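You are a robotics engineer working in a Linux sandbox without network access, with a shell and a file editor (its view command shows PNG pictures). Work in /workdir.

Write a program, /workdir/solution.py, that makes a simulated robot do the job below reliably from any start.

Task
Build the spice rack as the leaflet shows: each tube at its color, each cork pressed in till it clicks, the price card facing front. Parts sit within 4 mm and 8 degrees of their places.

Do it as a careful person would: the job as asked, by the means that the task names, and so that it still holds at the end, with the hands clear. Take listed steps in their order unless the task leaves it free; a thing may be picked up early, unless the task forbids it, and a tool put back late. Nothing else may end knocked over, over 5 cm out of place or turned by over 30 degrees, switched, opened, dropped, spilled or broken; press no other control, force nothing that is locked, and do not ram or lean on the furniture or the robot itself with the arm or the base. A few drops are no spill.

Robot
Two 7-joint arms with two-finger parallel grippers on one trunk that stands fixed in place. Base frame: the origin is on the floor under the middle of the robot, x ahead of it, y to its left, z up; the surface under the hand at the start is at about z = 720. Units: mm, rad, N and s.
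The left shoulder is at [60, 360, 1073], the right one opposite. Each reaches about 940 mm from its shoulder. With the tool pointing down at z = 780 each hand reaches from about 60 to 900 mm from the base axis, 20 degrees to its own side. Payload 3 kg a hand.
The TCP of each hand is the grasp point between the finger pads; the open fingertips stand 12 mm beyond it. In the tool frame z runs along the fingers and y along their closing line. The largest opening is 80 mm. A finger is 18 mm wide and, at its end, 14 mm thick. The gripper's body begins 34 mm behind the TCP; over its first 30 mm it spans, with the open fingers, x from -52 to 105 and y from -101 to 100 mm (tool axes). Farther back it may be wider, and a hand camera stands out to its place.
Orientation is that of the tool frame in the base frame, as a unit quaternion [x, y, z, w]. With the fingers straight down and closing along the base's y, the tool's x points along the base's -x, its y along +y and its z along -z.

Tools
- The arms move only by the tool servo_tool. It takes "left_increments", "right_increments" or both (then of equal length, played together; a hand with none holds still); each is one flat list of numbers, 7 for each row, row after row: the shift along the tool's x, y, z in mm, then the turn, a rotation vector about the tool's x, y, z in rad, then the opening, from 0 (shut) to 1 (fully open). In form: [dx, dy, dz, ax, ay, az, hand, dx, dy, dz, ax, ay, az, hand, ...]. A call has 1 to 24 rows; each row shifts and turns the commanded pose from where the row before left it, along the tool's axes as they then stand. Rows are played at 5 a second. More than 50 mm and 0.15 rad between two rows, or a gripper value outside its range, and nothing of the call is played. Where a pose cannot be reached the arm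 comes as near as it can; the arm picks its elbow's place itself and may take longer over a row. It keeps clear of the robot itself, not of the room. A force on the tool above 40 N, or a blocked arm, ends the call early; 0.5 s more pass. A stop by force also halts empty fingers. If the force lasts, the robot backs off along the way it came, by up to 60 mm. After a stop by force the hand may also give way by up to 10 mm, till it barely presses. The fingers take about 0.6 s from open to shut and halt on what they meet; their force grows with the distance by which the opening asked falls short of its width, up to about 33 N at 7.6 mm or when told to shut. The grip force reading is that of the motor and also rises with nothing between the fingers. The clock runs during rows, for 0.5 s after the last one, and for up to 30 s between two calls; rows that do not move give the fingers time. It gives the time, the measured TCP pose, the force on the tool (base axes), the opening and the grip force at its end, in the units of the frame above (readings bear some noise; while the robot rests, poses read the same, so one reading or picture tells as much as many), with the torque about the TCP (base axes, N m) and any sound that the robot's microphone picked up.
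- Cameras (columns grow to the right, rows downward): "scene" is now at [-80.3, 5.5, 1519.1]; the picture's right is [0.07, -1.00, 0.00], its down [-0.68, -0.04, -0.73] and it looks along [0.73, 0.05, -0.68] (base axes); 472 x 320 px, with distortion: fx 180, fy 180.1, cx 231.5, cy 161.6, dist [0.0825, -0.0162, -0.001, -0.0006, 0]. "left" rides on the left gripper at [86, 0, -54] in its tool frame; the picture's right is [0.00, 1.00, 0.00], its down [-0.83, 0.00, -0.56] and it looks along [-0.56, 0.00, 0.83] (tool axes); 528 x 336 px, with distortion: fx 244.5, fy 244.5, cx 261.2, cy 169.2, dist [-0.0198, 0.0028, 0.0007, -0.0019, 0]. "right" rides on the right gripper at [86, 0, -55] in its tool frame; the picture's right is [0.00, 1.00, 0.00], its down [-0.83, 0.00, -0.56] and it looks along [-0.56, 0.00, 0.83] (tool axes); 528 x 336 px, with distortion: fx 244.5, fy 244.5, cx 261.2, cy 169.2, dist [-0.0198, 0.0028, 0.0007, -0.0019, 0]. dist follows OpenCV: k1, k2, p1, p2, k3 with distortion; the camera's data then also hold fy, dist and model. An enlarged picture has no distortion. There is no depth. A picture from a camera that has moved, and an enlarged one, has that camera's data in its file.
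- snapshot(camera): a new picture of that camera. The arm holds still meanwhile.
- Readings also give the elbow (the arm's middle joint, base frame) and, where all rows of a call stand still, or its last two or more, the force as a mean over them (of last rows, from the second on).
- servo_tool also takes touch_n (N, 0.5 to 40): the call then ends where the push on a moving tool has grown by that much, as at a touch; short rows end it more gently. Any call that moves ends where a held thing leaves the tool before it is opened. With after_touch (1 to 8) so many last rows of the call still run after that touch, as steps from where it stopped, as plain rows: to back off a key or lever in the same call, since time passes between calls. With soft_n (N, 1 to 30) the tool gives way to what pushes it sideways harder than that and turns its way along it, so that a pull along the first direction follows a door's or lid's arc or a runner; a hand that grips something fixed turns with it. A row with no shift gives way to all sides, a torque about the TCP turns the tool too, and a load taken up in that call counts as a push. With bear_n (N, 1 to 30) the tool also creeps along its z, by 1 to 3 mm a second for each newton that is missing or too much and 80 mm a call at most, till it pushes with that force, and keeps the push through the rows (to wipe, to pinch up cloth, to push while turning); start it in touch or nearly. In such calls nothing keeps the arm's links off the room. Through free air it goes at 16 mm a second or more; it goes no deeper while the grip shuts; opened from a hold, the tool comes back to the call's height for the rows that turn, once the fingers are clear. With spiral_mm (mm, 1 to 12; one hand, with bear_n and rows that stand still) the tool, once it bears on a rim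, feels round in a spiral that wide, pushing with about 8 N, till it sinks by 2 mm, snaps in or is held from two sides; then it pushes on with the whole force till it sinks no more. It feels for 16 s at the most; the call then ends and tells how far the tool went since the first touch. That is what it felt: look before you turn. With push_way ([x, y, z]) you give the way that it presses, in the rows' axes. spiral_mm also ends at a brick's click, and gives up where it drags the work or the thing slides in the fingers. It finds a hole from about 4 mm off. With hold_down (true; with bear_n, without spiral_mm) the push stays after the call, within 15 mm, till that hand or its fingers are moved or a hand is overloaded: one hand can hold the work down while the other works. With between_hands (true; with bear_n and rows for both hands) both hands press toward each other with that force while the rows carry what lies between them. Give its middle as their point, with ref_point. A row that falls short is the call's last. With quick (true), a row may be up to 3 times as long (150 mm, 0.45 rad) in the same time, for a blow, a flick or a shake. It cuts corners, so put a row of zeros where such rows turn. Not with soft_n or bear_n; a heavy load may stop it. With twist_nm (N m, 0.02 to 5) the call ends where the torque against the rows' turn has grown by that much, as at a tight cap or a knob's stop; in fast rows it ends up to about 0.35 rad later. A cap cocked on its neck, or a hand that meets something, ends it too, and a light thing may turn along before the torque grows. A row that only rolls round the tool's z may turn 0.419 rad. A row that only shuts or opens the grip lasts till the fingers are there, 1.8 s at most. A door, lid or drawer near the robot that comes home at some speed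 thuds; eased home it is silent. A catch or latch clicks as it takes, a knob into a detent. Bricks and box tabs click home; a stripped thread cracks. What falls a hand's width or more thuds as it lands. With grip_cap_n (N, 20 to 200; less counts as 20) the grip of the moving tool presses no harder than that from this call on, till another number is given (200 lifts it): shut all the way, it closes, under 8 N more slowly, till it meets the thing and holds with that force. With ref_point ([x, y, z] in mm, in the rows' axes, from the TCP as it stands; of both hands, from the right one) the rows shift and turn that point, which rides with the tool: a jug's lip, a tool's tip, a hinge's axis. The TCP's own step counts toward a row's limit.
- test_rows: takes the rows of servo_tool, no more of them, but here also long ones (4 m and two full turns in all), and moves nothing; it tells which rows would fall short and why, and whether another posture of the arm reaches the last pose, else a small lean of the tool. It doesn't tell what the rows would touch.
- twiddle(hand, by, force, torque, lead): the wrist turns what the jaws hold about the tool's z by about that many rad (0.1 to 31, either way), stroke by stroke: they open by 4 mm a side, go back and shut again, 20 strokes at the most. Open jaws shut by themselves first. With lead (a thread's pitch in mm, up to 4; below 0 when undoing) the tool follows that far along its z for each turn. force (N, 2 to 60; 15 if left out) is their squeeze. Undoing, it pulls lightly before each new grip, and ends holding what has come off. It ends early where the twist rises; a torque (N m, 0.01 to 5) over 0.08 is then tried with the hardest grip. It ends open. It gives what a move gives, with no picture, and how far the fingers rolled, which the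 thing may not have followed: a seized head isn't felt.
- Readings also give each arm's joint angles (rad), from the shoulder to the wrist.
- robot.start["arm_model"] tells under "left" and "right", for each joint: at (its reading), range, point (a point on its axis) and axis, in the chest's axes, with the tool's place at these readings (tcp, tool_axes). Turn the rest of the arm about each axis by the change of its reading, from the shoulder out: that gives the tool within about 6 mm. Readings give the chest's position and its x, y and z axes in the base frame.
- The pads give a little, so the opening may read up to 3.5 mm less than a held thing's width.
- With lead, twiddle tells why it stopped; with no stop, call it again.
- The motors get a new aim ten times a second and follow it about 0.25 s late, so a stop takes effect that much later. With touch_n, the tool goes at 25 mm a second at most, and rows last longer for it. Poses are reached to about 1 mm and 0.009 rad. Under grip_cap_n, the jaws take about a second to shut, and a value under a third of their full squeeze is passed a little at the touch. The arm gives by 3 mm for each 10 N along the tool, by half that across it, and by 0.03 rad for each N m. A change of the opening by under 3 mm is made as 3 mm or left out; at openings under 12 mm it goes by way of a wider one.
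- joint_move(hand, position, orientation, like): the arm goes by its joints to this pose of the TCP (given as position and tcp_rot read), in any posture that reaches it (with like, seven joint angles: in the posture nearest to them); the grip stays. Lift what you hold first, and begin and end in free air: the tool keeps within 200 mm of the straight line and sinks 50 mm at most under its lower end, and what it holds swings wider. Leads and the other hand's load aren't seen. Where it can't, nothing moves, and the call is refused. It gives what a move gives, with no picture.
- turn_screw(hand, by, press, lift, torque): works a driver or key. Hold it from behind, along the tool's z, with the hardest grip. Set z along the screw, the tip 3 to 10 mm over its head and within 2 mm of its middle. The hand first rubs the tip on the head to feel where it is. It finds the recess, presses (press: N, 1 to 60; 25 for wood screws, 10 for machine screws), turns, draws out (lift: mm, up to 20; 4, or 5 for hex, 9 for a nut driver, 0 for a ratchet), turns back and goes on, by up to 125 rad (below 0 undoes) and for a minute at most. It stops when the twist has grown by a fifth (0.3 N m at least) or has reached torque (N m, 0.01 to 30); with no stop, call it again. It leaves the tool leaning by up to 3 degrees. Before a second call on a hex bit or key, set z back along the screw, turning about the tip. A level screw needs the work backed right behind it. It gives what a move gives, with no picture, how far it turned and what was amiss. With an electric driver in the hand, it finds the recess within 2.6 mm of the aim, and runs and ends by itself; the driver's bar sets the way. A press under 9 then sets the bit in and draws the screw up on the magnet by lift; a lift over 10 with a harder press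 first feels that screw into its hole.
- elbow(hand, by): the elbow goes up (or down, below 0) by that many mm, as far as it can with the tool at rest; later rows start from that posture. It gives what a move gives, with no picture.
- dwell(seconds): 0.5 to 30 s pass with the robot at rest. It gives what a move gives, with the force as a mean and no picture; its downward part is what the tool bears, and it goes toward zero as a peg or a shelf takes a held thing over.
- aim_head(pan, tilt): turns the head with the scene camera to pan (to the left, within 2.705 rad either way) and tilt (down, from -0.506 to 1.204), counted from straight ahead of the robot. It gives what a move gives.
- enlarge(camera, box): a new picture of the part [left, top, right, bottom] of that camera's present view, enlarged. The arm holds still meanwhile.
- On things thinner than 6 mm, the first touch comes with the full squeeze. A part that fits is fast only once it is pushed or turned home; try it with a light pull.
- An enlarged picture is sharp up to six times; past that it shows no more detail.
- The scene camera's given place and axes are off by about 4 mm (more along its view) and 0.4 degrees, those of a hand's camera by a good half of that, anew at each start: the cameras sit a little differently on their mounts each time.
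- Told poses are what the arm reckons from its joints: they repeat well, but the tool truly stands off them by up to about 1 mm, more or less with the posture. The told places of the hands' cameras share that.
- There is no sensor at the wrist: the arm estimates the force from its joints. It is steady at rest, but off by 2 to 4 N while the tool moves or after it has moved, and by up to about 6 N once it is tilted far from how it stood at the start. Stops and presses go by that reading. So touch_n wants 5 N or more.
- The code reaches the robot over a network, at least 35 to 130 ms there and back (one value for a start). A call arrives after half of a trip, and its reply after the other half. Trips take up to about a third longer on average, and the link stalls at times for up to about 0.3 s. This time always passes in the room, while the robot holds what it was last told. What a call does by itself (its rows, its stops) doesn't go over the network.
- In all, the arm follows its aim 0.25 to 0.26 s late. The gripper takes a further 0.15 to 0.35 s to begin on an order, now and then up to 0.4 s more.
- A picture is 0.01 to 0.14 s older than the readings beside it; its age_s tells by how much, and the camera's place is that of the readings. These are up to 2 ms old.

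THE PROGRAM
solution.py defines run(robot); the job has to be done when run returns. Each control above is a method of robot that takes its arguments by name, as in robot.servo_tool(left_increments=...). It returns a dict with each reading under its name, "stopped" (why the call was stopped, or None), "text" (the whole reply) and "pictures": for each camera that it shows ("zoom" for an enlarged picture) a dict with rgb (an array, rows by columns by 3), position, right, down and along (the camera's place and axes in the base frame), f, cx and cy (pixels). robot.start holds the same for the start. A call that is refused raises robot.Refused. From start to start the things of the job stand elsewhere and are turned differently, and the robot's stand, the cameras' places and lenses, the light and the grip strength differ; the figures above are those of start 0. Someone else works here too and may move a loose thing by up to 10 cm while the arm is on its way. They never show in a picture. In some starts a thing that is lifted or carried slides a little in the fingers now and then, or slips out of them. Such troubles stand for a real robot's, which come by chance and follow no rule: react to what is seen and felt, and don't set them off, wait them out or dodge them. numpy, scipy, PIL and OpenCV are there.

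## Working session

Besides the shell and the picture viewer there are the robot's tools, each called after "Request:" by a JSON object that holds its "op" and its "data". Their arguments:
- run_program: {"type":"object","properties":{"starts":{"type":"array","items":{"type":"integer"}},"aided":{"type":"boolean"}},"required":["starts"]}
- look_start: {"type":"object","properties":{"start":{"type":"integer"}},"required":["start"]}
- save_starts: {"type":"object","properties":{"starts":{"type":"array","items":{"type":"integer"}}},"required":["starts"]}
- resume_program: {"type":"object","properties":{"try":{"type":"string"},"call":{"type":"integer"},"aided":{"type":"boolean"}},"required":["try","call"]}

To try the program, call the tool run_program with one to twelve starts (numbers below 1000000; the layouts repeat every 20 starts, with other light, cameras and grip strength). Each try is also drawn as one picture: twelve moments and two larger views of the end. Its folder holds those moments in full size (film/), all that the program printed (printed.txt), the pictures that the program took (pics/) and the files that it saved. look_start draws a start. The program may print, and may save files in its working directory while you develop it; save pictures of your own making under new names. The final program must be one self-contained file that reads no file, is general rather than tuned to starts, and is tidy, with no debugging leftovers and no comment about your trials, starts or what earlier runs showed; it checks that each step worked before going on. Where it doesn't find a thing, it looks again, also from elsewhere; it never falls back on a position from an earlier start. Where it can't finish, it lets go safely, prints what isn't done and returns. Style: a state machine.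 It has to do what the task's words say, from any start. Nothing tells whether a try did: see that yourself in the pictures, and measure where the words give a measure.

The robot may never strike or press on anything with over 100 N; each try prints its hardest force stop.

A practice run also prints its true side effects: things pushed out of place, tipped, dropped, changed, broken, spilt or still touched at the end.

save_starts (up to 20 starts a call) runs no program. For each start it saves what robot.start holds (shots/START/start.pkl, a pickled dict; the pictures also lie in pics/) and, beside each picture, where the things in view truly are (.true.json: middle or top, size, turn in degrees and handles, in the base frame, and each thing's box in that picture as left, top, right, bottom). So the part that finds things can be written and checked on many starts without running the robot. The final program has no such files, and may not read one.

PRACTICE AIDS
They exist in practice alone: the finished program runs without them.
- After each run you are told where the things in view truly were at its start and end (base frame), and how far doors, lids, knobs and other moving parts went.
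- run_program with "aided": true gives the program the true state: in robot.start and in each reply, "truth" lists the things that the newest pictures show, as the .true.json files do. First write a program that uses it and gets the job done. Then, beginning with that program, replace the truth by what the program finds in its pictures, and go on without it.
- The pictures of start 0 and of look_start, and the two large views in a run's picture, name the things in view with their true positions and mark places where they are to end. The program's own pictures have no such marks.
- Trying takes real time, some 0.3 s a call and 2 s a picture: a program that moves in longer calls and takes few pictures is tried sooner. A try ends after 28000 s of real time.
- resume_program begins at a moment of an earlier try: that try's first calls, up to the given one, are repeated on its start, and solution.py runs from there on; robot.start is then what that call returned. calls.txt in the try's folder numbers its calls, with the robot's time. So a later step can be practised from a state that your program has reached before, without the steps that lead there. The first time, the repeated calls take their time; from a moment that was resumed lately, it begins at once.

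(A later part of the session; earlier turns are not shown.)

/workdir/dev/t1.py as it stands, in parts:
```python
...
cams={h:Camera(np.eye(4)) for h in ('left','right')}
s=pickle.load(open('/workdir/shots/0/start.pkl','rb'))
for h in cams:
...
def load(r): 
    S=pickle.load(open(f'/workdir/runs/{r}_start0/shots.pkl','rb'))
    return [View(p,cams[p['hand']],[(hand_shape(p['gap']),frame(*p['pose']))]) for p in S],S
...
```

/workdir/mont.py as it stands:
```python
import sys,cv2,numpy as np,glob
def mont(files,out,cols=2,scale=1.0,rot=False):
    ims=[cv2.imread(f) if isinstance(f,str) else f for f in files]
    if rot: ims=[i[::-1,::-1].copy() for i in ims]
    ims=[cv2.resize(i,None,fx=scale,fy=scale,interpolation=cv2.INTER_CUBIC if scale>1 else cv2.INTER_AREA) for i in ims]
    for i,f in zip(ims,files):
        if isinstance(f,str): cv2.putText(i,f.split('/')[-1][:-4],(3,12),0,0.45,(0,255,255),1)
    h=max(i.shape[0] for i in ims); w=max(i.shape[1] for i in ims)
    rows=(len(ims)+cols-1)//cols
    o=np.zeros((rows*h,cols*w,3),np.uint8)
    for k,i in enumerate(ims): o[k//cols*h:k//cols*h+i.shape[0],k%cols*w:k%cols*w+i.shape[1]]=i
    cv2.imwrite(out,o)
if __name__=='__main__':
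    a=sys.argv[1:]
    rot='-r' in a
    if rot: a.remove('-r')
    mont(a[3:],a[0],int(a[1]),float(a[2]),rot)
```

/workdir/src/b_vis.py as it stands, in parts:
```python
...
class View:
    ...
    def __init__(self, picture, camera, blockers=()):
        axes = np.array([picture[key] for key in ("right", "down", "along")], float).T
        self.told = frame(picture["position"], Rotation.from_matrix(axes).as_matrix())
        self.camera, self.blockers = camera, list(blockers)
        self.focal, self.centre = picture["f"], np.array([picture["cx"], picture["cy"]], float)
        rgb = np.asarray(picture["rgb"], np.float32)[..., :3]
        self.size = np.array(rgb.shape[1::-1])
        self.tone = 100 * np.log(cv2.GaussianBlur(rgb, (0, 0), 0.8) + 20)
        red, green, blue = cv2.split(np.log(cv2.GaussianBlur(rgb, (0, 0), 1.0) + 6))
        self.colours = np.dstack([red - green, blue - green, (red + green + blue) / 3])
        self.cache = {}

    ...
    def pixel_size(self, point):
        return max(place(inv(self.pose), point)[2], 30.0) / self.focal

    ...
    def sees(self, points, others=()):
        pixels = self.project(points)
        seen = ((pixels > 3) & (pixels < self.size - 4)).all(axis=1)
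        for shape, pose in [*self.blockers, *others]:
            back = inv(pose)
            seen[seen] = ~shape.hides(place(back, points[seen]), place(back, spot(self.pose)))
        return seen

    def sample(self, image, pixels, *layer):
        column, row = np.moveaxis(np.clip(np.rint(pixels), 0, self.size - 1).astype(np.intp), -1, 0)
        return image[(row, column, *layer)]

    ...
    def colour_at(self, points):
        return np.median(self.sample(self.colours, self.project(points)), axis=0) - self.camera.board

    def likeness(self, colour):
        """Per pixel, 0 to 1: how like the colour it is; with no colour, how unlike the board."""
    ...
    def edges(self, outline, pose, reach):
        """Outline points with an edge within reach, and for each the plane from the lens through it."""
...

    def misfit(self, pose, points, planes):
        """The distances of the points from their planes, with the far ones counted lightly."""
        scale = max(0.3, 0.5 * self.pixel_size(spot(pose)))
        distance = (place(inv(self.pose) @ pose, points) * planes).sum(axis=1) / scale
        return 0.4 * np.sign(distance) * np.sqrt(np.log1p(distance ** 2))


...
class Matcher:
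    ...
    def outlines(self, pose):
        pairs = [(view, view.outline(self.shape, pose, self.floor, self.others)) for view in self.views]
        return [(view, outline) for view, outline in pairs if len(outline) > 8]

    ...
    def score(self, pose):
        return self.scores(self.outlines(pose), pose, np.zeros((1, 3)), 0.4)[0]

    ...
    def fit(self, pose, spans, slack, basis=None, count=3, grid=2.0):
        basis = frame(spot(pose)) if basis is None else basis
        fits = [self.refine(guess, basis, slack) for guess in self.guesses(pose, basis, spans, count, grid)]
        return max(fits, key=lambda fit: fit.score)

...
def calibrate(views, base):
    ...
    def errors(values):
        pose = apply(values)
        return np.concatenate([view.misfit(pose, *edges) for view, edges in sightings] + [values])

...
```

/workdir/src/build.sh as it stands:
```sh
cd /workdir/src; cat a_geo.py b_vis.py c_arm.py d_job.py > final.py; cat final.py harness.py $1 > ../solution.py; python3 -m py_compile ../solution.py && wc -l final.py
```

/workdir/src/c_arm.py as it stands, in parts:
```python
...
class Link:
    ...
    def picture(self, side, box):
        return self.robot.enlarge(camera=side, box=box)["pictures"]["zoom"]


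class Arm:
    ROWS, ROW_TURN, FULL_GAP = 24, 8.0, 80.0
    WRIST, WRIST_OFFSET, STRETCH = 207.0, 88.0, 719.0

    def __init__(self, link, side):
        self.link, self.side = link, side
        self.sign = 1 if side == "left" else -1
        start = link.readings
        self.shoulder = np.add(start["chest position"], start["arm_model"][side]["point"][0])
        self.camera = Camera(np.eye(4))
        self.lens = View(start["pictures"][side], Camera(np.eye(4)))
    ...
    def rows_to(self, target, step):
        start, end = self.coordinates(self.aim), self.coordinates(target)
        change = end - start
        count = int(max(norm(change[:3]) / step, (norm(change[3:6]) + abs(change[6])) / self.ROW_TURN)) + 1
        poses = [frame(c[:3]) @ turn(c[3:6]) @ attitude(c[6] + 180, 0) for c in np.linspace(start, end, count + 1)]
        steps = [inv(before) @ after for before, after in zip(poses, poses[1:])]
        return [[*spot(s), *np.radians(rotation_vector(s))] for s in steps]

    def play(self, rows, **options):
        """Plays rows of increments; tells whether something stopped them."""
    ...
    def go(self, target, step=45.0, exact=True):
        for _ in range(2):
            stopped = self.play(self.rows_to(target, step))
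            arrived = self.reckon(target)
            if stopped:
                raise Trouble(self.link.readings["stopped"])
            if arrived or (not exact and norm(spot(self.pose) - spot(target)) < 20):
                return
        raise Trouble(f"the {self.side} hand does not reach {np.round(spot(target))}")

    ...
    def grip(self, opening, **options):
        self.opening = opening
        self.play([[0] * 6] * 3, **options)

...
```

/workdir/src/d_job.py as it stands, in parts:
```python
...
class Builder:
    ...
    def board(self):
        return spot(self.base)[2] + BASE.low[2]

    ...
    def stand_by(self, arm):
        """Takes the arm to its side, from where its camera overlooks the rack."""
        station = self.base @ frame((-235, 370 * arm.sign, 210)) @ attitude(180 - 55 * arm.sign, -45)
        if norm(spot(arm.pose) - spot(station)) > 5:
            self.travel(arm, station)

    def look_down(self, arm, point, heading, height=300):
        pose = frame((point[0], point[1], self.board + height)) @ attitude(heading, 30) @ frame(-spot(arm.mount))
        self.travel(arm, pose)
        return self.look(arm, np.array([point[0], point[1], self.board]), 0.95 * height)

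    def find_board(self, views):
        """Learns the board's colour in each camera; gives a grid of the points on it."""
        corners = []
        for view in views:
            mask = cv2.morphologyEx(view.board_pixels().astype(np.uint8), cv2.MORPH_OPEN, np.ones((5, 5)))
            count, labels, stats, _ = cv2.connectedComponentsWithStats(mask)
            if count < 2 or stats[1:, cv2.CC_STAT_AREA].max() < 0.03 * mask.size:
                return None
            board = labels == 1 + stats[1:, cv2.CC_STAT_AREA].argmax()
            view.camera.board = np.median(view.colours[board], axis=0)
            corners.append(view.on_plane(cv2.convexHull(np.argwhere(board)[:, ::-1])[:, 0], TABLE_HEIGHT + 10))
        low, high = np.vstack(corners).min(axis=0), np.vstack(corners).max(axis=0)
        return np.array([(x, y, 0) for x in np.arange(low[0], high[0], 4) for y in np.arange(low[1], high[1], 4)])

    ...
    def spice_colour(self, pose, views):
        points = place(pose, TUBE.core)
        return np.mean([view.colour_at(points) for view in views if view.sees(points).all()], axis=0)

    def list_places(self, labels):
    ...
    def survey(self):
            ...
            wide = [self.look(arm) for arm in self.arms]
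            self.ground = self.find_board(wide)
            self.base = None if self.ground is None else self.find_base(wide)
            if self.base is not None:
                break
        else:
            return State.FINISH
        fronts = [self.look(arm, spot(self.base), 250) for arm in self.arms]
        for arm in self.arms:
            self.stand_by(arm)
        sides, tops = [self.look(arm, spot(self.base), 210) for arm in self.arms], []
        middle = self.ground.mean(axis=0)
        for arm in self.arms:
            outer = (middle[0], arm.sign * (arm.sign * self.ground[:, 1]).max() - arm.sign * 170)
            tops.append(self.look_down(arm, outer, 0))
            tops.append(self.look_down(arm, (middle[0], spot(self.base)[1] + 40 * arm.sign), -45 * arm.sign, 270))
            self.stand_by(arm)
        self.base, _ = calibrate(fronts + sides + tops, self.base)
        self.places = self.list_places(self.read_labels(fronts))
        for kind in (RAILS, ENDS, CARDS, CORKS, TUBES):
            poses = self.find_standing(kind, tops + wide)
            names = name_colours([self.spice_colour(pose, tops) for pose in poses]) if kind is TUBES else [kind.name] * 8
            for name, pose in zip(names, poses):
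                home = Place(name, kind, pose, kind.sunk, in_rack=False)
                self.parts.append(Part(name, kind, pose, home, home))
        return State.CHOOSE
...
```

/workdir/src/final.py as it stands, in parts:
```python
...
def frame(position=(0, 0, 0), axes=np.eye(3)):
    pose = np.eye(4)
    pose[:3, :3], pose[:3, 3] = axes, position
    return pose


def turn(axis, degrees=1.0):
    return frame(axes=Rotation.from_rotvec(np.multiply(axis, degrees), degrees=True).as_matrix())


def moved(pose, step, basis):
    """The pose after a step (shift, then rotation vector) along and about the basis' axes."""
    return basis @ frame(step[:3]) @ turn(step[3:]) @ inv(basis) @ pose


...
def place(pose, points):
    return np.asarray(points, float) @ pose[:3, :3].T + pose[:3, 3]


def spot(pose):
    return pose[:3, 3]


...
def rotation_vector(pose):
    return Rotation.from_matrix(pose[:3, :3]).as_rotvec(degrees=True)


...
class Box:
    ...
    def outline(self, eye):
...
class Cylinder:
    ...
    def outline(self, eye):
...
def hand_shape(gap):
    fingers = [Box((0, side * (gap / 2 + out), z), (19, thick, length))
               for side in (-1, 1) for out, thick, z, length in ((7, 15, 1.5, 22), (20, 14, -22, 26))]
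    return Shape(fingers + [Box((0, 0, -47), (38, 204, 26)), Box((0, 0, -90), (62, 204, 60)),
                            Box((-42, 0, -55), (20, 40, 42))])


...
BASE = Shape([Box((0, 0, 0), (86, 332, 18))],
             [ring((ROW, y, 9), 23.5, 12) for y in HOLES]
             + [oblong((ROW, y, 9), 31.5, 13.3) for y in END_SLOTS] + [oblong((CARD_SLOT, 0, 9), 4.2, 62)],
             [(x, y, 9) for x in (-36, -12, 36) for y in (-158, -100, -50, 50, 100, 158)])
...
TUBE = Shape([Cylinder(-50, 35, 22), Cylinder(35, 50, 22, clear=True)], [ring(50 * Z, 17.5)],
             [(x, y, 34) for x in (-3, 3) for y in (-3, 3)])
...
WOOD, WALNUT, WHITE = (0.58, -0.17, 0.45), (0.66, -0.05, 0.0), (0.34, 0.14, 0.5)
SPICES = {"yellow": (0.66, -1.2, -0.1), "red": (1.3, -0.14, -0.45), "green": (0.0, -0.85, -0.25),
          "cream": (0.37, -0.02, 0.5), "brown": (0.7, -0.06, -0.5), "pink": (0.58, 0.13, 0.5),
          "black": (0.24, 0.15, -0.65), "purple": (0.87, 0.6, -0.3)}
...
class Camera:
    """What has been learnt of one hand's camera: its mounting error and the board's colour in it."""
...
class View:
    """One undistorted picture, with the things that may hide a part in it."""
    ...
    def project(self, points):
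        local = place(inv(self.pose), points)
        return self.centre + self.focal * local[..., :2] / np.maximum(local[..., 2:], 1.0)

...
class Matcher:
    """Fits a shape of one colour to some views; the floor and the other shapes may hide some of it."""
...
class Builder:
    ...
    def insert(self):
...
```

```bash
cd /workdir; head -40 runs/011_start0/log.txt | cut -c1-220; cat > dev/ld.py <<'E'
import sys,pickle,time,glob
sys.path.insert(0,'/workdir')
exec(open('/workdir/src/final.py').read())
from mont import mont
np.set_printoptions(precision=2,suppress=True,linewidth=200)
def img(p): return cv2.imdecode(p['jpg'],1)
class Data:
    def __init__(s,run):
        s.dir=glob.glob(f'/workdir/runs/{run}*')[0]; s.d=pickle.load(open(s.dir+'/data.pkl','rb')); s.pics=s.d['pics']; s.fits=s.d['fits']; s.base=s.d['base']
        s.cams={h:Camera(c,b) for h,(c,b) in s.d['cams'].items()}
    def view(s,i):
        p=s.pics[i]; v=View(dict(p,rgb=img(p)[...,::-1]),s.cams[p['side']],[(hand_shape(g),T) for g,T in p['hands']]); v.index=i; v.img=img(p); return v
    def matcher(s,k):
        f=s.fits[k]; return Matcher(globals()[f['shape']],f['colour'],[s.view(i) for i in f['views']],f['floor'],[(globals()[n],p) for n,p in f['others']])
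    def show(s,k,pose=None):
        m=s.matcher(k); ims=[draw(v,m.shape,s.fits[k]['out'] if pose is None else pose,m.floor,m.others) for v in m.views]
        for im in ims: cv2.putText(im,f"{k} {s.fits[k]['state']} {s.fits[k]['score']:.2f}",(3,14),0,.5,(0,255,255),1)
        return ims
def draw(view,shape,pose,floor=-np.inf,others=(),im=None,col=(255,0,255)):
    if im is None: im=view.img.copy()
    o=view.outline(shape,pose,floor,others)
    for u,r in zip(view.project(place(pose,o[:,:3])),o):
        cv2.circle(im,tuple(np.round(u).astype(int).tolist()),1,col if r[6:].any() else (255,255,0),-1)
    return im
E
python3 - <<'E'
exec(open('dev/ld.py').read())
D=Data('011'); print(spot(D.base),{h:(spot(c.correction),rotation_vector(c.correction)) for h,c in D.cams.items()})
mont([draw(D.view(i),BASE,D.base) for i in range(len(D.pics))],'/tmp/a.png',3,1)
E
```

```text
  fit0 BASE v[0, 1] s=0.78 at [809.5  67.3 738.1] d [-16.7  -2.7  18.1] [ 0.  0. -0.]  0.3s
  fit1 BASE v[0, 1] s=0.78 at [809.2  67.2 738.4] d [2.9 5.2 0.4] [ 0.   0.  -0.1]  0.1s
  fit2 BASE v[0, 1] s=0.78 at [809.2  67.2 738.4] d [ 2.9 -6.8  0.4] [ 0.   0.  -0.1]  0.1s
  fit3 BASE v[0, 1] s=0.78 at [809.5  67.3 738.1] d [-16.7   9.3  18.1] [ 0.  0. -0.]  0.1s
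  fit4 BASE v[0, 1] s=0.78 at [809.5  67.3 738.1] d [-16.7 -14.7  18.1] [ 0.  0. -0.]  0.1s
  fit5 BASE v[0, 1] s=0.78 at [809.5  67.3 738.2] d [-16.8  21.2  18.2] [ 0.  0. -0.]  0.1s
  fit6 BASE v[2] s=0.90 at [810.9  68.  737.7] d [ 1.4  0.7 -0.5] [-0.1  0.1 -0.1]  0.1s
  fit7 BASE v[3] s=0.89 at [812.4  69.5 736.1] d [ 2.9  2.2 -2. ] [0.3 0.4 0.1]  0.1s
  fit8 BASE v[4] s=0.69 at [810.9  66.8 736.8] d [ 1.3 -0.5 -1.4] [-0.1  0.  -0.2]  0.2s
  fit9 BASE v[5] s=0.89 at [813.3  71.1 736. ] d [ 3.8  3.8 -2.1] [0.  0.1 0.2]  0.2s
  fit10 BASE v[6] s=0.75 at [812.   70.3 737.8] d [ 2.5  3.  -0.3] [-0.2 -0.1  0.2]  0.2s
  fit11 BASE v[7] s=0.90 at [812.   69.3 738.2] d [2.4 2.  0.1] [-0.1 -0.  -0.1]  0.1s
  fit12 BASE v[8] s=0.80 at [812.7  69.3 736.5] d [ 3.1  2.  -1.7] [ 0.2 -0.   0. ]  0.2s
  fit13 BASE v[9] s=0.93 at [812.3  69.2 736.9] d [ 2.8  2.  -1.2] [ 0.1  0.  -0.1]  0.1s
Traceback (most recent call last):
  File "solution.py", line 1093, in run
    try: b.run()
         ~~~~~^^
  File "solution.py", line 690, in run
    state = getattr(self, state.name.lower())()
  File "solution.py", line 1079, in g
    try: r = f(self)
             ~^^^^^^
  File "solution.py", line 871, in survey
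    names = name_colours([self.spice_colour(pose, tops) for pose in poses]) if kind is TUBES else [kind.name] * 8
            ~~~~~~~~~~~~^^^^^^^^^^^^^^^^^^^^^^^^^^^^^^^^^^^^^^^^^^^^^^^^^^^
  File "solution.py", line 453, in name_colours
    differences = np.array(colours)[:, None] - np.array(list(SPICES.values()))
                  ~~~~~~~~^^^^^^^^^
ValueError: setting an array element with a sequence. The requested array has an inhomogeneous shape after 1 dimensions. The detected shape was (3,) + inhomogeneous part.

end 39.9 calls 21
[811.6   69.17 737.86] {'left': (array([ 0.08,  0.66, -0.52]), array([0.01, 0.16, 0.02])), 'right': (array([-0.35,  0.07, -0.86]), array([-0.1 ,  0.05, -0.06]))}
```

View /tmp/a.png

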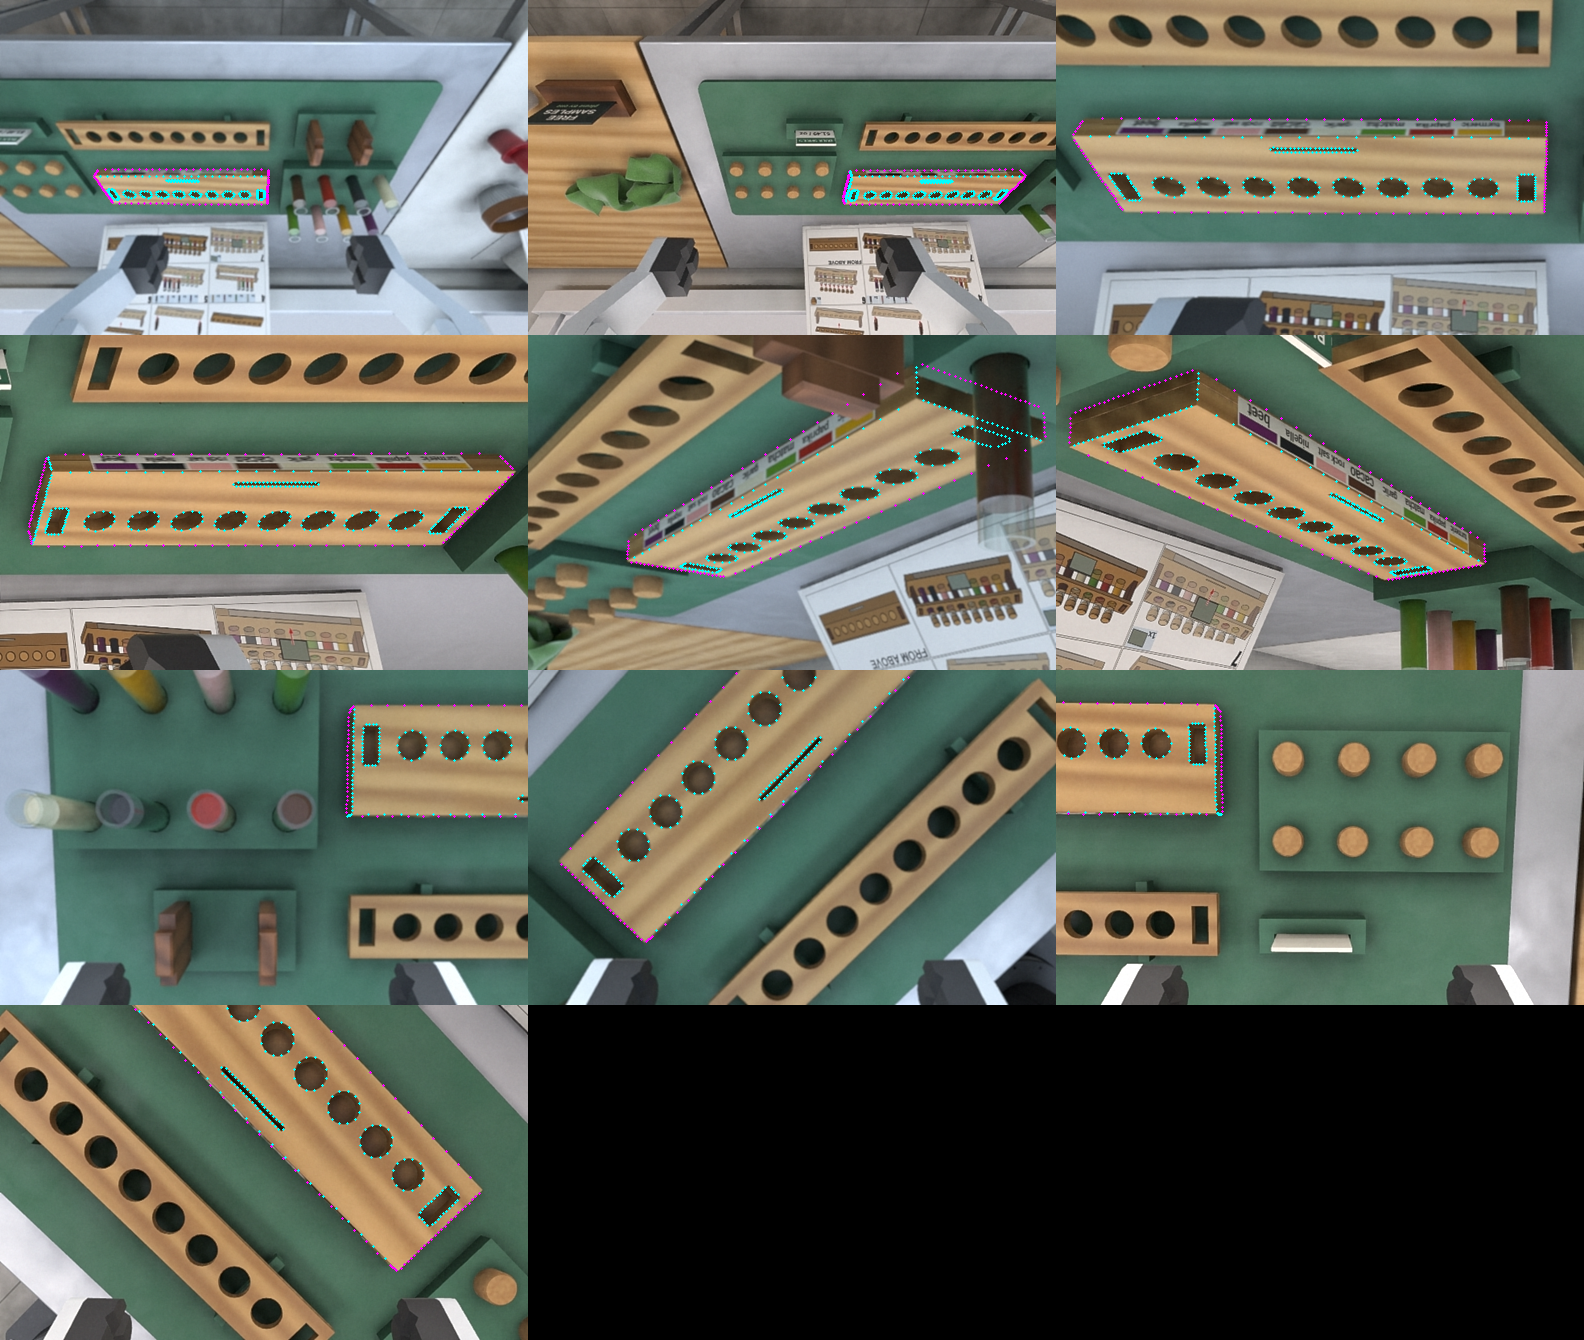

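```bash
cd /workdir; python3 - <<'E'
exec(open('dev/ld.py').read())
D=Data('011')
s=pickle.load(open('shots/0/start.pkl','rb'))
V=[D.view(i) for i in range(10)]
for i,v in enumerate(V):
    p=D.pics[i]; T=p['hands'][p['side']=='right'][1]; m=inv(T)@v.told
    print(i,p['side'],spot(m),rotation_vector(m),{k:p[k] for k in p if k not in('jpg','hands','truth','position','right','down','along','side','state')})
def rep(base):
    for v in V:
        f=Matcher(BASE,WOOD,[v]).fit(base,(0,)*6,(5,5,0,0,0,1),count=1); print('  ',v.index,spot(f.pose)-spot(base),rotation_vector(f.pose)[2].round(2),round(f.score,2))
rep(D.base)
for c in D.cams.values(): c.correction=np.eye(4)
sight=[]
for v in V[2:]:
    f=Matcher(BASE,WOOD,[v]).fit(D.base,(10,10,0,0,0,1),(5,5,3,.5,.5,1),count=1); sight.append((v,v.edges(v.outline(BASE,f.pose),f.pose,.8)))
cams=list(D.cams.values())
def ap(x):
    for c,e in zip(cams,x[6:].reshape(2,6)): c.correction=frame(2*e[:3])@turn(.25*e[3:])
    return moved(D.base,x[:6]*(10,10,10,.05,.05,2),frame(spot(D.base)))
def err(x):
    P=ap(x); return np.concatenate([(place(inv(v.pose)@P,e[0])*e[1]).sum(1)/2 for v,e in sight]+[x])
b=ap(least_squares(err,np.zeros(18)).x); print(spot(b),rotation_vector(b),[(spot(c.correction),rotation_vector(c.correction)) for c in cams]); rep(b)
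E
```

```text
0 left [ 86.9   -2.13 -55.5 ] [-26.83 -26.88  87.12] {'f': 236.2, 'cx': 259.5, 'cy': 169.0, 'age_s': 0.029}
1 right [ 86.73   0.1  -53.87] [-26.86 -26.85  87.03] {'f': 236.2, 'cx': 259.5, 'cy': 169.0, 'age_s': 0.032}
2 left [ 86.59  -1.13 -55.55] [-26.66 -26.92  87.18] {'f': 644.5, 'cx': 467.6, 'cy': 117.7, 'age_s': 0.031}
3 right [ 86.73   0.3  -53.87] [-26.87 -26.85  87.  ] {'f': 629.1, 'cx': -118.3, 'cy': 116.9, 'age_s': 0.048}
4 left [ 84.88  -1.91 -54.39] [-26.83 -26.88  87.17] {'f': 885.7, 'cx': 295.1, 'cy': 299.2, 'age_s': 0.038}
5 right [ 86.51   0.11 -54.59] [-26.78 -26.77  87.07] {'f': 893.9, 'cx': 225.3, 'cy': 298.8, 'age_s': 0.041}
6 left [ 84.97   2.15 -55.4 ] [-26.74 -26.68  87.08] {'f': 345.1, 'cx': 262.9, 'cy': 196.1, 'age_s': 0.032}
7 left [ 85.85   2.69 -54.53] [-26.88 -26.73  87.12] {'f': 346.6, 'cx': 262.8, 'cy': 192.7, 'age_s': 0.038}
8 right [ 84.85   0.11 -54.11] [-26.82 -26.79  87.05] {'f': 345.1, 'cx': 262.1, 'cy': 194.7, 'age_s': 0.044}
9 right [ 84.87  -0.34 -53.63] [-26.76 -26.9   86.99] {'f': 346.6, 'cx': 262.1, 'cy': 192.7, 'age_s': 0.017}
   0 [-0.82 -0.74  0.  ] 0.07 0.74
   1 [-1.08 -0.67  0.  ] -0.0 0.77
   2 [-0.04  0.2   0.  ] -0.08 0.9
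   3 [-0.16  0.01  0.  ] -0.05 0.89
   4 [-0.13 -0.24  0.  ] 0.03 0.69
   5 [0.25 0.01 0.  ] 0.1 0.88
   6 [-0.23  0.12  0.  ] -0.11 0.74
   7 [-0.29  0.09  0.  ] -0.1 0.91
   8 [-0.06 -0.1   0.  ] 0.09 0.79
   9 [ 0.15 -0.06  0.  ] -0.01 0.92
[811.6   69.13 737.95] [ 0.01  0.03 -0.  ] [(array([-0.13,  0.16, -0.9 ]), array([-0.07,  0.19, -0.01])), (array([-0.32,  0.2 , -0.86]), array([-0.09,  0.05, -0.05]))]
   0 [-0.63 -0.67  0.  ] 0.08 0.74
   1 [-0.99 -0.65  0.  ] -0.02 0.77
   2 [0.14 0.2  0.  ] -0.06 0.9
   3 [-0.07  0.03  0.  ] -0.06 0.89
   4 [ 0.04 -0.5   0.  ] 0.09 0.7
   5 [0.26 0.07 0.  ] 0.09 0.88
   6 [0.04 0.18 0.  ] -0.1 0.75
   7 [-0.15  0.19  0.  ] -0.13 0.91
   8 [-0.15 -0.11  0.  ] 0.07 0.79
   9 [ 0.06 -0.09  0.  ] -0.02 0.92
```

```bash
cd /workdir/src; python3 - <<'E'
def sub(f,a,b):
    s=open(f).read(); assert s.count(a)==1,(a,s.count(a)); open(f,'w').write(s.replace(a,b))
sub('c_arm.py','''        return self.robot.enlarge(camera=side, box=box)["pictures"]["zoom"]''','''        reply = self.robot.enlarge(camera=side, box=box)
        self.readings = {**self.readings, **reply}
        return reply["pictures"]["zoom"]''')
sub('c_arm.py','''            stopped = self.play(self.rows_to(target, step))
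''','''            stopped = self.play(self.rows_to(target, step) + self.PAUSE)
''')
sub('c_arm.py','''    WRIST, WRIST_OFFSET''','''    PAUSE = [[0] * 6] * 2
    WRIST, WRIST_OFFSET''')
sub('c_arm.py','self.play([[0] * 6] * 3, **options)','self.play(self.PAUSE, **options)')
sub('d_job.py','''        middle = self.ground.mean(axis=0)
        for arm in self.arms:
            outer = (middle[0], arm.sign * (arm.sign * self.ground[:, 1]).max() - arm.sign * 170)
            tops.append(self.look_down(arm, outer, 0))
            tops.append(self.look_down(arm, (middle[0], spot(self.base)[1] + 40 * arm.sign), -45 * arm.sign, 270))
            self.stand_by(arm)
''','''        for arm in self.arms:
            tops += self.scan(arm)
''')
sub('d_job.py','''    def find_board(self''','''    def scan(self, arm):
        """Views from above of the arm's half of the board."""
        low, high = self.ground.min(axis=0), self.ground.max(axis=0)
        middle, half = (low + high) / 2, (high - low) / 2
        views = [self.look_down(arm, middle + half * (ahead, aside * arm.sign, 0), heading * arm.sign)
                 for ahead, aside, heading in ((-0.3, 0.68, 0), (0.35, 0.68, 0), (0.3, 0.15, -45), (-0.3, 0.15, -20))]
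        self.stand_by(arm)
        return views

    def find_board(self''')
sub('d_job.py','''        points = place(pose, TUBE.core)
        return np.mean([view.colour_at(points) for view in views if view.sees(points).all()], axis=0)''','''        points = place(pose, TUBE.core)
        nearest = min(views, key=lambda view: (not view.sees(points).all(), norm((spot(view.pose) - spot(pose))[:2])))
        return nearest.colour_at(points)''')
sub('b_vis.py','''    def misfit(self, pose, points, planes):
        """The distances of the points from their planes, with the far ones counted lightly."""
        scale = max(0.3, 0.5 * self.pixel_size(spot(pose)))
''','''    def misfit(self, pose, points, planes, scale=0.3):
        """The distances of the points from their planes, those beyond the scale counted lightly."""
        scale = max(scale, 0.5 * self.pixel_size(spot(pose)))
''')
sub('b_vis.py','''view.misfit(pose, *edges) for view, edges in sightings]''','''view.misfit(pose, *edges, 0.8) for view, edges in sightings]''')
E
cat > stop_survey.py <<'E'
Builder.choose = lambda self: None
E
sh build.sh stop_survey.py
```

```text
1020 final.py
```

Request:
{"op": "run_program", "data": {"starts": [1,6], "aided": true}}

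```text
start 1: the program ran to its end; ended at 49 s after 29 calls; force stops 0; side effects: none; picture: runs/012_start1/film.png
truly, at the start (base frame, mm): dark rack end middle [672.0, 305.0, 767.0], turned -90.0 degrees; dark rack end middle [672.0, 375.0, 767.0], turned -90.0 degrees; holed rack rail middle [677.0, 70.0, 745.0], turned -90.0 degrees; yellow turmeric tube middle [857.0, 393.0, 779.0], turned -90.0 degrees; red paprika tube middle [767.0, 341.0, 779.0], turned -90.0 degrees; green matcha tube middle [857.0, 289.0, 779.0], turned -90.0 degrees; cream garlic tube middle [767.0, 445.0, 779.0], turned -90.0 degrees; brown cacao tube middle [767.0, 289.0, 779.0], turned -90.0 degrees; pink rock salt tube middle [857.0, 341.0, 779.0], turned -90.0 degrees; black nigella tube middle [767.0, 393.0, 779.0], turned -90.0 degrees; purple beet tube middle [857.0, 445.0, 779.0], turned -90.0 degrees; spice price card middle [667.0, -175.0, 754.0], turned -90.0 degrees; cork stopper middle [747.0, -155.0, 744.0], turned 90.0 degrees; cork stopper middle [747.0, -207.0, 744.0], turned 90.0 degrees; cork stopper middle [747.0, -259.0, 744.0], turned 90.0 degrees; cork stopper middle [747.0, -311.0, 744.0], turned 90.0 degrees
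truly, at the end (base frame, mm): dark rack end middle [672.0, 305.0, 767.0], turned -90.0 degrees; dark rack end middle [672.0, 375.0, 767.0], turned -90.0 degrees; holed rack rail middle [677.0, 70.0, 745.0], turned -90.0 degrees; yellow turmeric tube middle [857.0, 393.0, 779.0], turned -90.0 degrees; red paprika tube middle [767.0, 341.0, 779.0], turned -90.0 degrees; green matcha tube middle [857.0, 289.0, 779.0], turned -90.0 degrees; cream garlic tube middle [767.0, 445.0, 779.0], turned -90.0 degrees; brown cacao tube middle [767.0, 289.0, 779.0], turned -90.0 degrees; pink rock salt tube middle [857.0, 341.0, 779.0], turned -90.0 degrees; black nigella tube middle [767.0, 393.0, 779.0], turned -90.0 degrees; purple beet tube middle [857.0, 445.0, 779.0], turned -90.0 degrees; spice price card middle [667.0, -175.0, 754.0], turned -90.0 degrees; cork stopper middle [747.0, -155.0, 744.0], turned 90.0 degrees; cork stopper middle [747.0, -207.0, 744.0], turned 90.0 degrees; cork stopper middle [747.0, -259.0, 744.0], turned 90.0 degrees; cork stopper middle [747.0, -311.0, 744.0], turned 90.0 degrees

start 6: the program ran to its end; ended at 48 s after 28 calls; force stops 0; side effects: none; picture: runs/012_start6/film.png
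truly, at the start (base frame, mm): dark rack end middle [672.0, 305.0, 767.0], turned -90.0 degrees; dark rack end middle [672.0, 375.0, 767.0], turned -90.0 degrees; holed rack rail middle [677.0, 70.0, 745.0], turned -90.0 degrees; yellow turmeric tube middle [857.0, 393.0, 779.0], turned -90.0 degrees; red paprika tube middle [767.0, 341.0, 779.0], turned -90.0 degrees; green matcha tube middle [857.0, 289.0, 779.0], turned -90.0 degrees; cream garlic tube middle [767.0, 445.0, 779.0], turned -90.0 degrees; brown cacao tube middle [767.0, 289.0, 779.0], turned -90.0 degrees; pink rock salt tube middle [857.0, 341.0, 779.0], turned -90.0 degrees; black nigella tube middle [767.0, 393.0, 779.0], turned -90.0 degrees; purple beet tube middle [857.0, 445.0, 779.0], turned -90.0 degrees; spice price card middle [667.0, -175.0, 754.0], turned -90.0 degrees; cork stopper middle [747.0, -155.0, 744.0], turned 90.0 degrees; cork stopper middle [747.0, -207.0, 744.0], turned 90.0 degrees; cork stopper middle [747.0, -259.0, 744.0], turned 90.0 degrees; cork stopper middle [747.0, -311.0, 744.0], turned 90.0 degrees
truly, at the end (base frame, mm): dark rack end middle [672.0, 305.0, 767.0], turned -90.0 degrees; dark rack end middle [672.0, 375.0, 767.0], turned -90.0 degrees; holed rack rail middle [677.0, 70.0, 745.0], turned -90.0 degrees; yellow turmeric tube middle [857.0, 393.0, 779.0], turned -90.0 degrees; red paprika tube middle [767.0, 341.0, 779.0], turned -90.0 degrees; green matcha tube middle [857.0, 289.0, 779.0], turned -90.0 degrees; cream garlic tube middle [767.0, 445.0, 779.0], turned -90.0 degrees; brown cacao tube middle [767.0, 289.0, 779.0], turned -90.0 degrees; pink rock salt tube middle [857.0, 341.0, 779.0], turned -90.0 degrees; black nigella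 tube middle [767.0, 393.0, 779.0], turned -90.0 degrees; purple beet tube middle [857.0, 445.0, 779.0], turned -90.0 degrees; spice price card middle [667.0, -175.0, 754.0], turned -90.0 degrees; cork stopper middle [747.0, -155.0, 744.0], turned 90.0 degrees; cork stopper middle [747.0, -207.0, 744.0], turned 90.0 degrees; cork stopper middle [747.0, -259.0, 744.0], turned 90.0 degrees; cork stopper middle [747.0, -311.0, 744.0], turned 90.0 degrees
```

```bash
cd /workdir; for s in 1 6; do grep -v '^  fit' runs/012_start$s/log.txt | cut -c1-250; done
```

```text
base (array([813.3,  71.1, 737.3]), [0.0, 0.0, -0.01]) [([-0.01, 1.0, -0.88], [-0.02, 0.04, -0.19]), ([0.41, -0.68, 3.39], [-0.17, 0.14, -0.06])]
  part rail [678.2  71.2 743.9] [ 0.   0.  -0.1]
  part end [673.4 306.4 765.5] [0.  0.  0.7]
  part end [673.7 376.6 765.1] [ 0.   0.  -0.1]
  part card [ 668.3 -174.7  754.2] [ 0.  0. -0.]
  part cork [ 748.1 -154.4  743.1] [0. 0. 0.]
  part cork [ 813.1 -154.3  743.4] [0. 0. 0.]
  part cork [ 748.2 -310.5  742.9] [0. 0. 0.]
  part cork [ 813.5 -310.5  742.9] [0. 0. 0.]
  part cork [ 748.  -206.5  743.4] [0. 0. 0.]
  part cork [ 813.  -206.5  743.6] [0. 0. 0.]
  part cork [ 748.2 -258.3  743.2] [0. 0. 0.]
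  part cork [ 813.3 -258.4  743.4] [0. 0. 0.]
  part red [768.2 342.2 778.8] [0. 0. 0.]
  part brown [768.1 290.  778.1] [0. 0. 0.]
  part purple [858.5 446.7 777.4] [0. 0. 0.]
  part cream [855.8 393.1 777.7] [0. 0. 0.]
  part pink [858.  342.2 779.2] [0. 0. 0.]
  places [('end', -81), ('end', 223), ('rail', 71), ('yellow', 190), ('red', 156), ('green', 122), ('cream', 88), ('brown', 54), ('pink', 20), ('black', -14), ('purple', -48), ('cork', 190), ('cork', 156), ('cork', 122), ('cork', 88), ('cork', 54), (
end 49.1 calls 29
base (array([813.4,  68.6, 736.7]), [-0.02, 0.01, -0.14]) [([-0.67, 1.31, -2.95], [0.24, -0.12, 0.09]), ([1.62, -1.37, 0.89], [-0.25, 0.24, 0.05])]
  part rail [678.2  68.9 744. ] [ 0.   0.  -0.1]
  part end [673.5 304.  764.4] [0.  0.  0.5]
  part end [674.  374.3 764.4] [ 0.   0.  -0.7]
  part card [ 667.6 -176.1  754.2] [ 0.   0.  -0.3]
  part cork [ 747.8 -156.5  742.8] [0. 0. 0.]
  part cork [ 812.9 -156.8  742.7] [0. 0. 0.]
  part cork [ 747.6 -208.5  743.1] [0. 0. 0.]
  part cork [ 812.9 -208.6  742.8] [0. 0. 0.]
  part cork [ 747.7 -260.7  742.7] [0. 0. 0.]
  part cork [ 812.8 -260.8  742.8] [0. 0. 0.]
  part cork [ 747.5 -312.7  742.5] [0. 0. 0.]
  part cork [ 812.8 -312.8  742.7] [0. 0. 0.]
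  part red [768.7 340.1 777.4] [0. 0. 0.]
  part brown [768.6 288.  777.6] [0. 0. 0.]
  part yellow [859.3 392.3 775.5] [0. 0. 0.]
  part pink [859.  339.9 777. ] [0. 0. 0.]
  places [('end', -83), ('end', 221), ('rail', 69), ('yellow', 188), ('red', 154), ('green', 120), ('cream', 86), ('brown', 52), ('pink', 18), ('black', -16), ('purple', -50), ('cork', 188), ('cork', 154), ('cork', 120), ('cork', 86), ('cork', 52), (
end 47.8 calls 28
```

```bash
cd /workdir; cat > dev/t2.py <<'E'
exec(open('dev/ld.py').read())
T=[(857,393),(767,341),(857,289),(767,445),(767,289),(857,341),(767,393),(857,445)]
ims=[]
for run in ('012_start1','012_start6'):
    D=Data(run); V=[D.view(i) for i in range(len(D.pics))]; off=spot(D.base)-(812,70,738)
    for (x,y),n in zip(T,SPICES):
        P=frame(np.array((x,y,779))+off); out=[]
        for i in (0,1,6,7,8,9):
            m=Matcher(TUBE,None,[V[i]],756); o=m.outlines(P)
            out.append('  -      ' if not o else f"{m.score(P):.2f}/{V[i].sample(V[i].likeness(None),V[i].project(place(P,TUBE.core))).mean():.2f}")
        print(n.ljust(7),*out,V[7].colour_at(place(P,TUBE.core)))
    for i in (6,7,8):
        im=V[i].img.copy()
        for x,y in T: draw(V[i],TUBE,frame(np.array((x,y,779))+off),756,im=im)
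        ims+= [V[i].img,im] if i==7 else [V[i].img] if i==6 else []
mont(ims,'/tmp/a.png',3,1)
E
python3 dev/t2.py
```

```text
yellow  0.36/0.99   -         -       0.66/1.00   -         -       [ 0.63 -0.72  0.46]
red     0.55/0.99   -       0.64/1.00 0.69/1.00   -         -       [1.25 0.1  0.05]
green   0.27/0.93 0.43/0.79   -       0.54/0.94 0.55/0.87   -       [ 0.03 -0.49  0.26]
cream   0.26/0.97   -       0.55/0.97 0.51/0.98   -         -       [0.39 0.04 0.87]
brown   0.58/0.98   -       0.53/0.99 0.51/0.99   -       0.60/0.99 [0.54 0.13 0.16]
pink    0.25/0.99   -         -       0.66/1.00 0.35/1.00   -       [0.57 0.17 0.85]
black   0.49/0.98   -       0.46/0.98 0.48/0.98   -         -       [ 0.35  0.22 -0.11]
purple  0.41/0.99   -         -       0.51/1.00   -         -       [0.69 0.47 0.14]
yellow  0.33/0.98   -         -       0.67/1.00   -         -       [ 0.63 -0.73  0.36]
red     0.57/1.00   -       0.60/1.00 0.61/1.00   -         -       [ 1.25  0.12 -0.1 ]
green   0.28/0.91 0.40/0.78   -       0.52/0.93 0.60/0.80   -       [ 0.03 -0.5   0.17]
cream   0.21/0.97   -       0.50/0.97 0.46/0.97   -         -       [0.36 0.05 0.69]
brown   0.52/0.98   -       0.49/0.99 0.46/0.99   -       0.43/1.00 [0.53 0.12 0.06]
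pink    0.22/0.99   -         -       0.65/1.00 0.26/1.00   -       [0.57 0.17 0.77]
black   0.49/0.97   -       0.47/0.97 0.47/0.98   -         -       [ 0.32  0.23 -0.28]
purple  0.41/0.99   -         -       0.44/1.00   -         -       [0.58 0.41 0.07]
```

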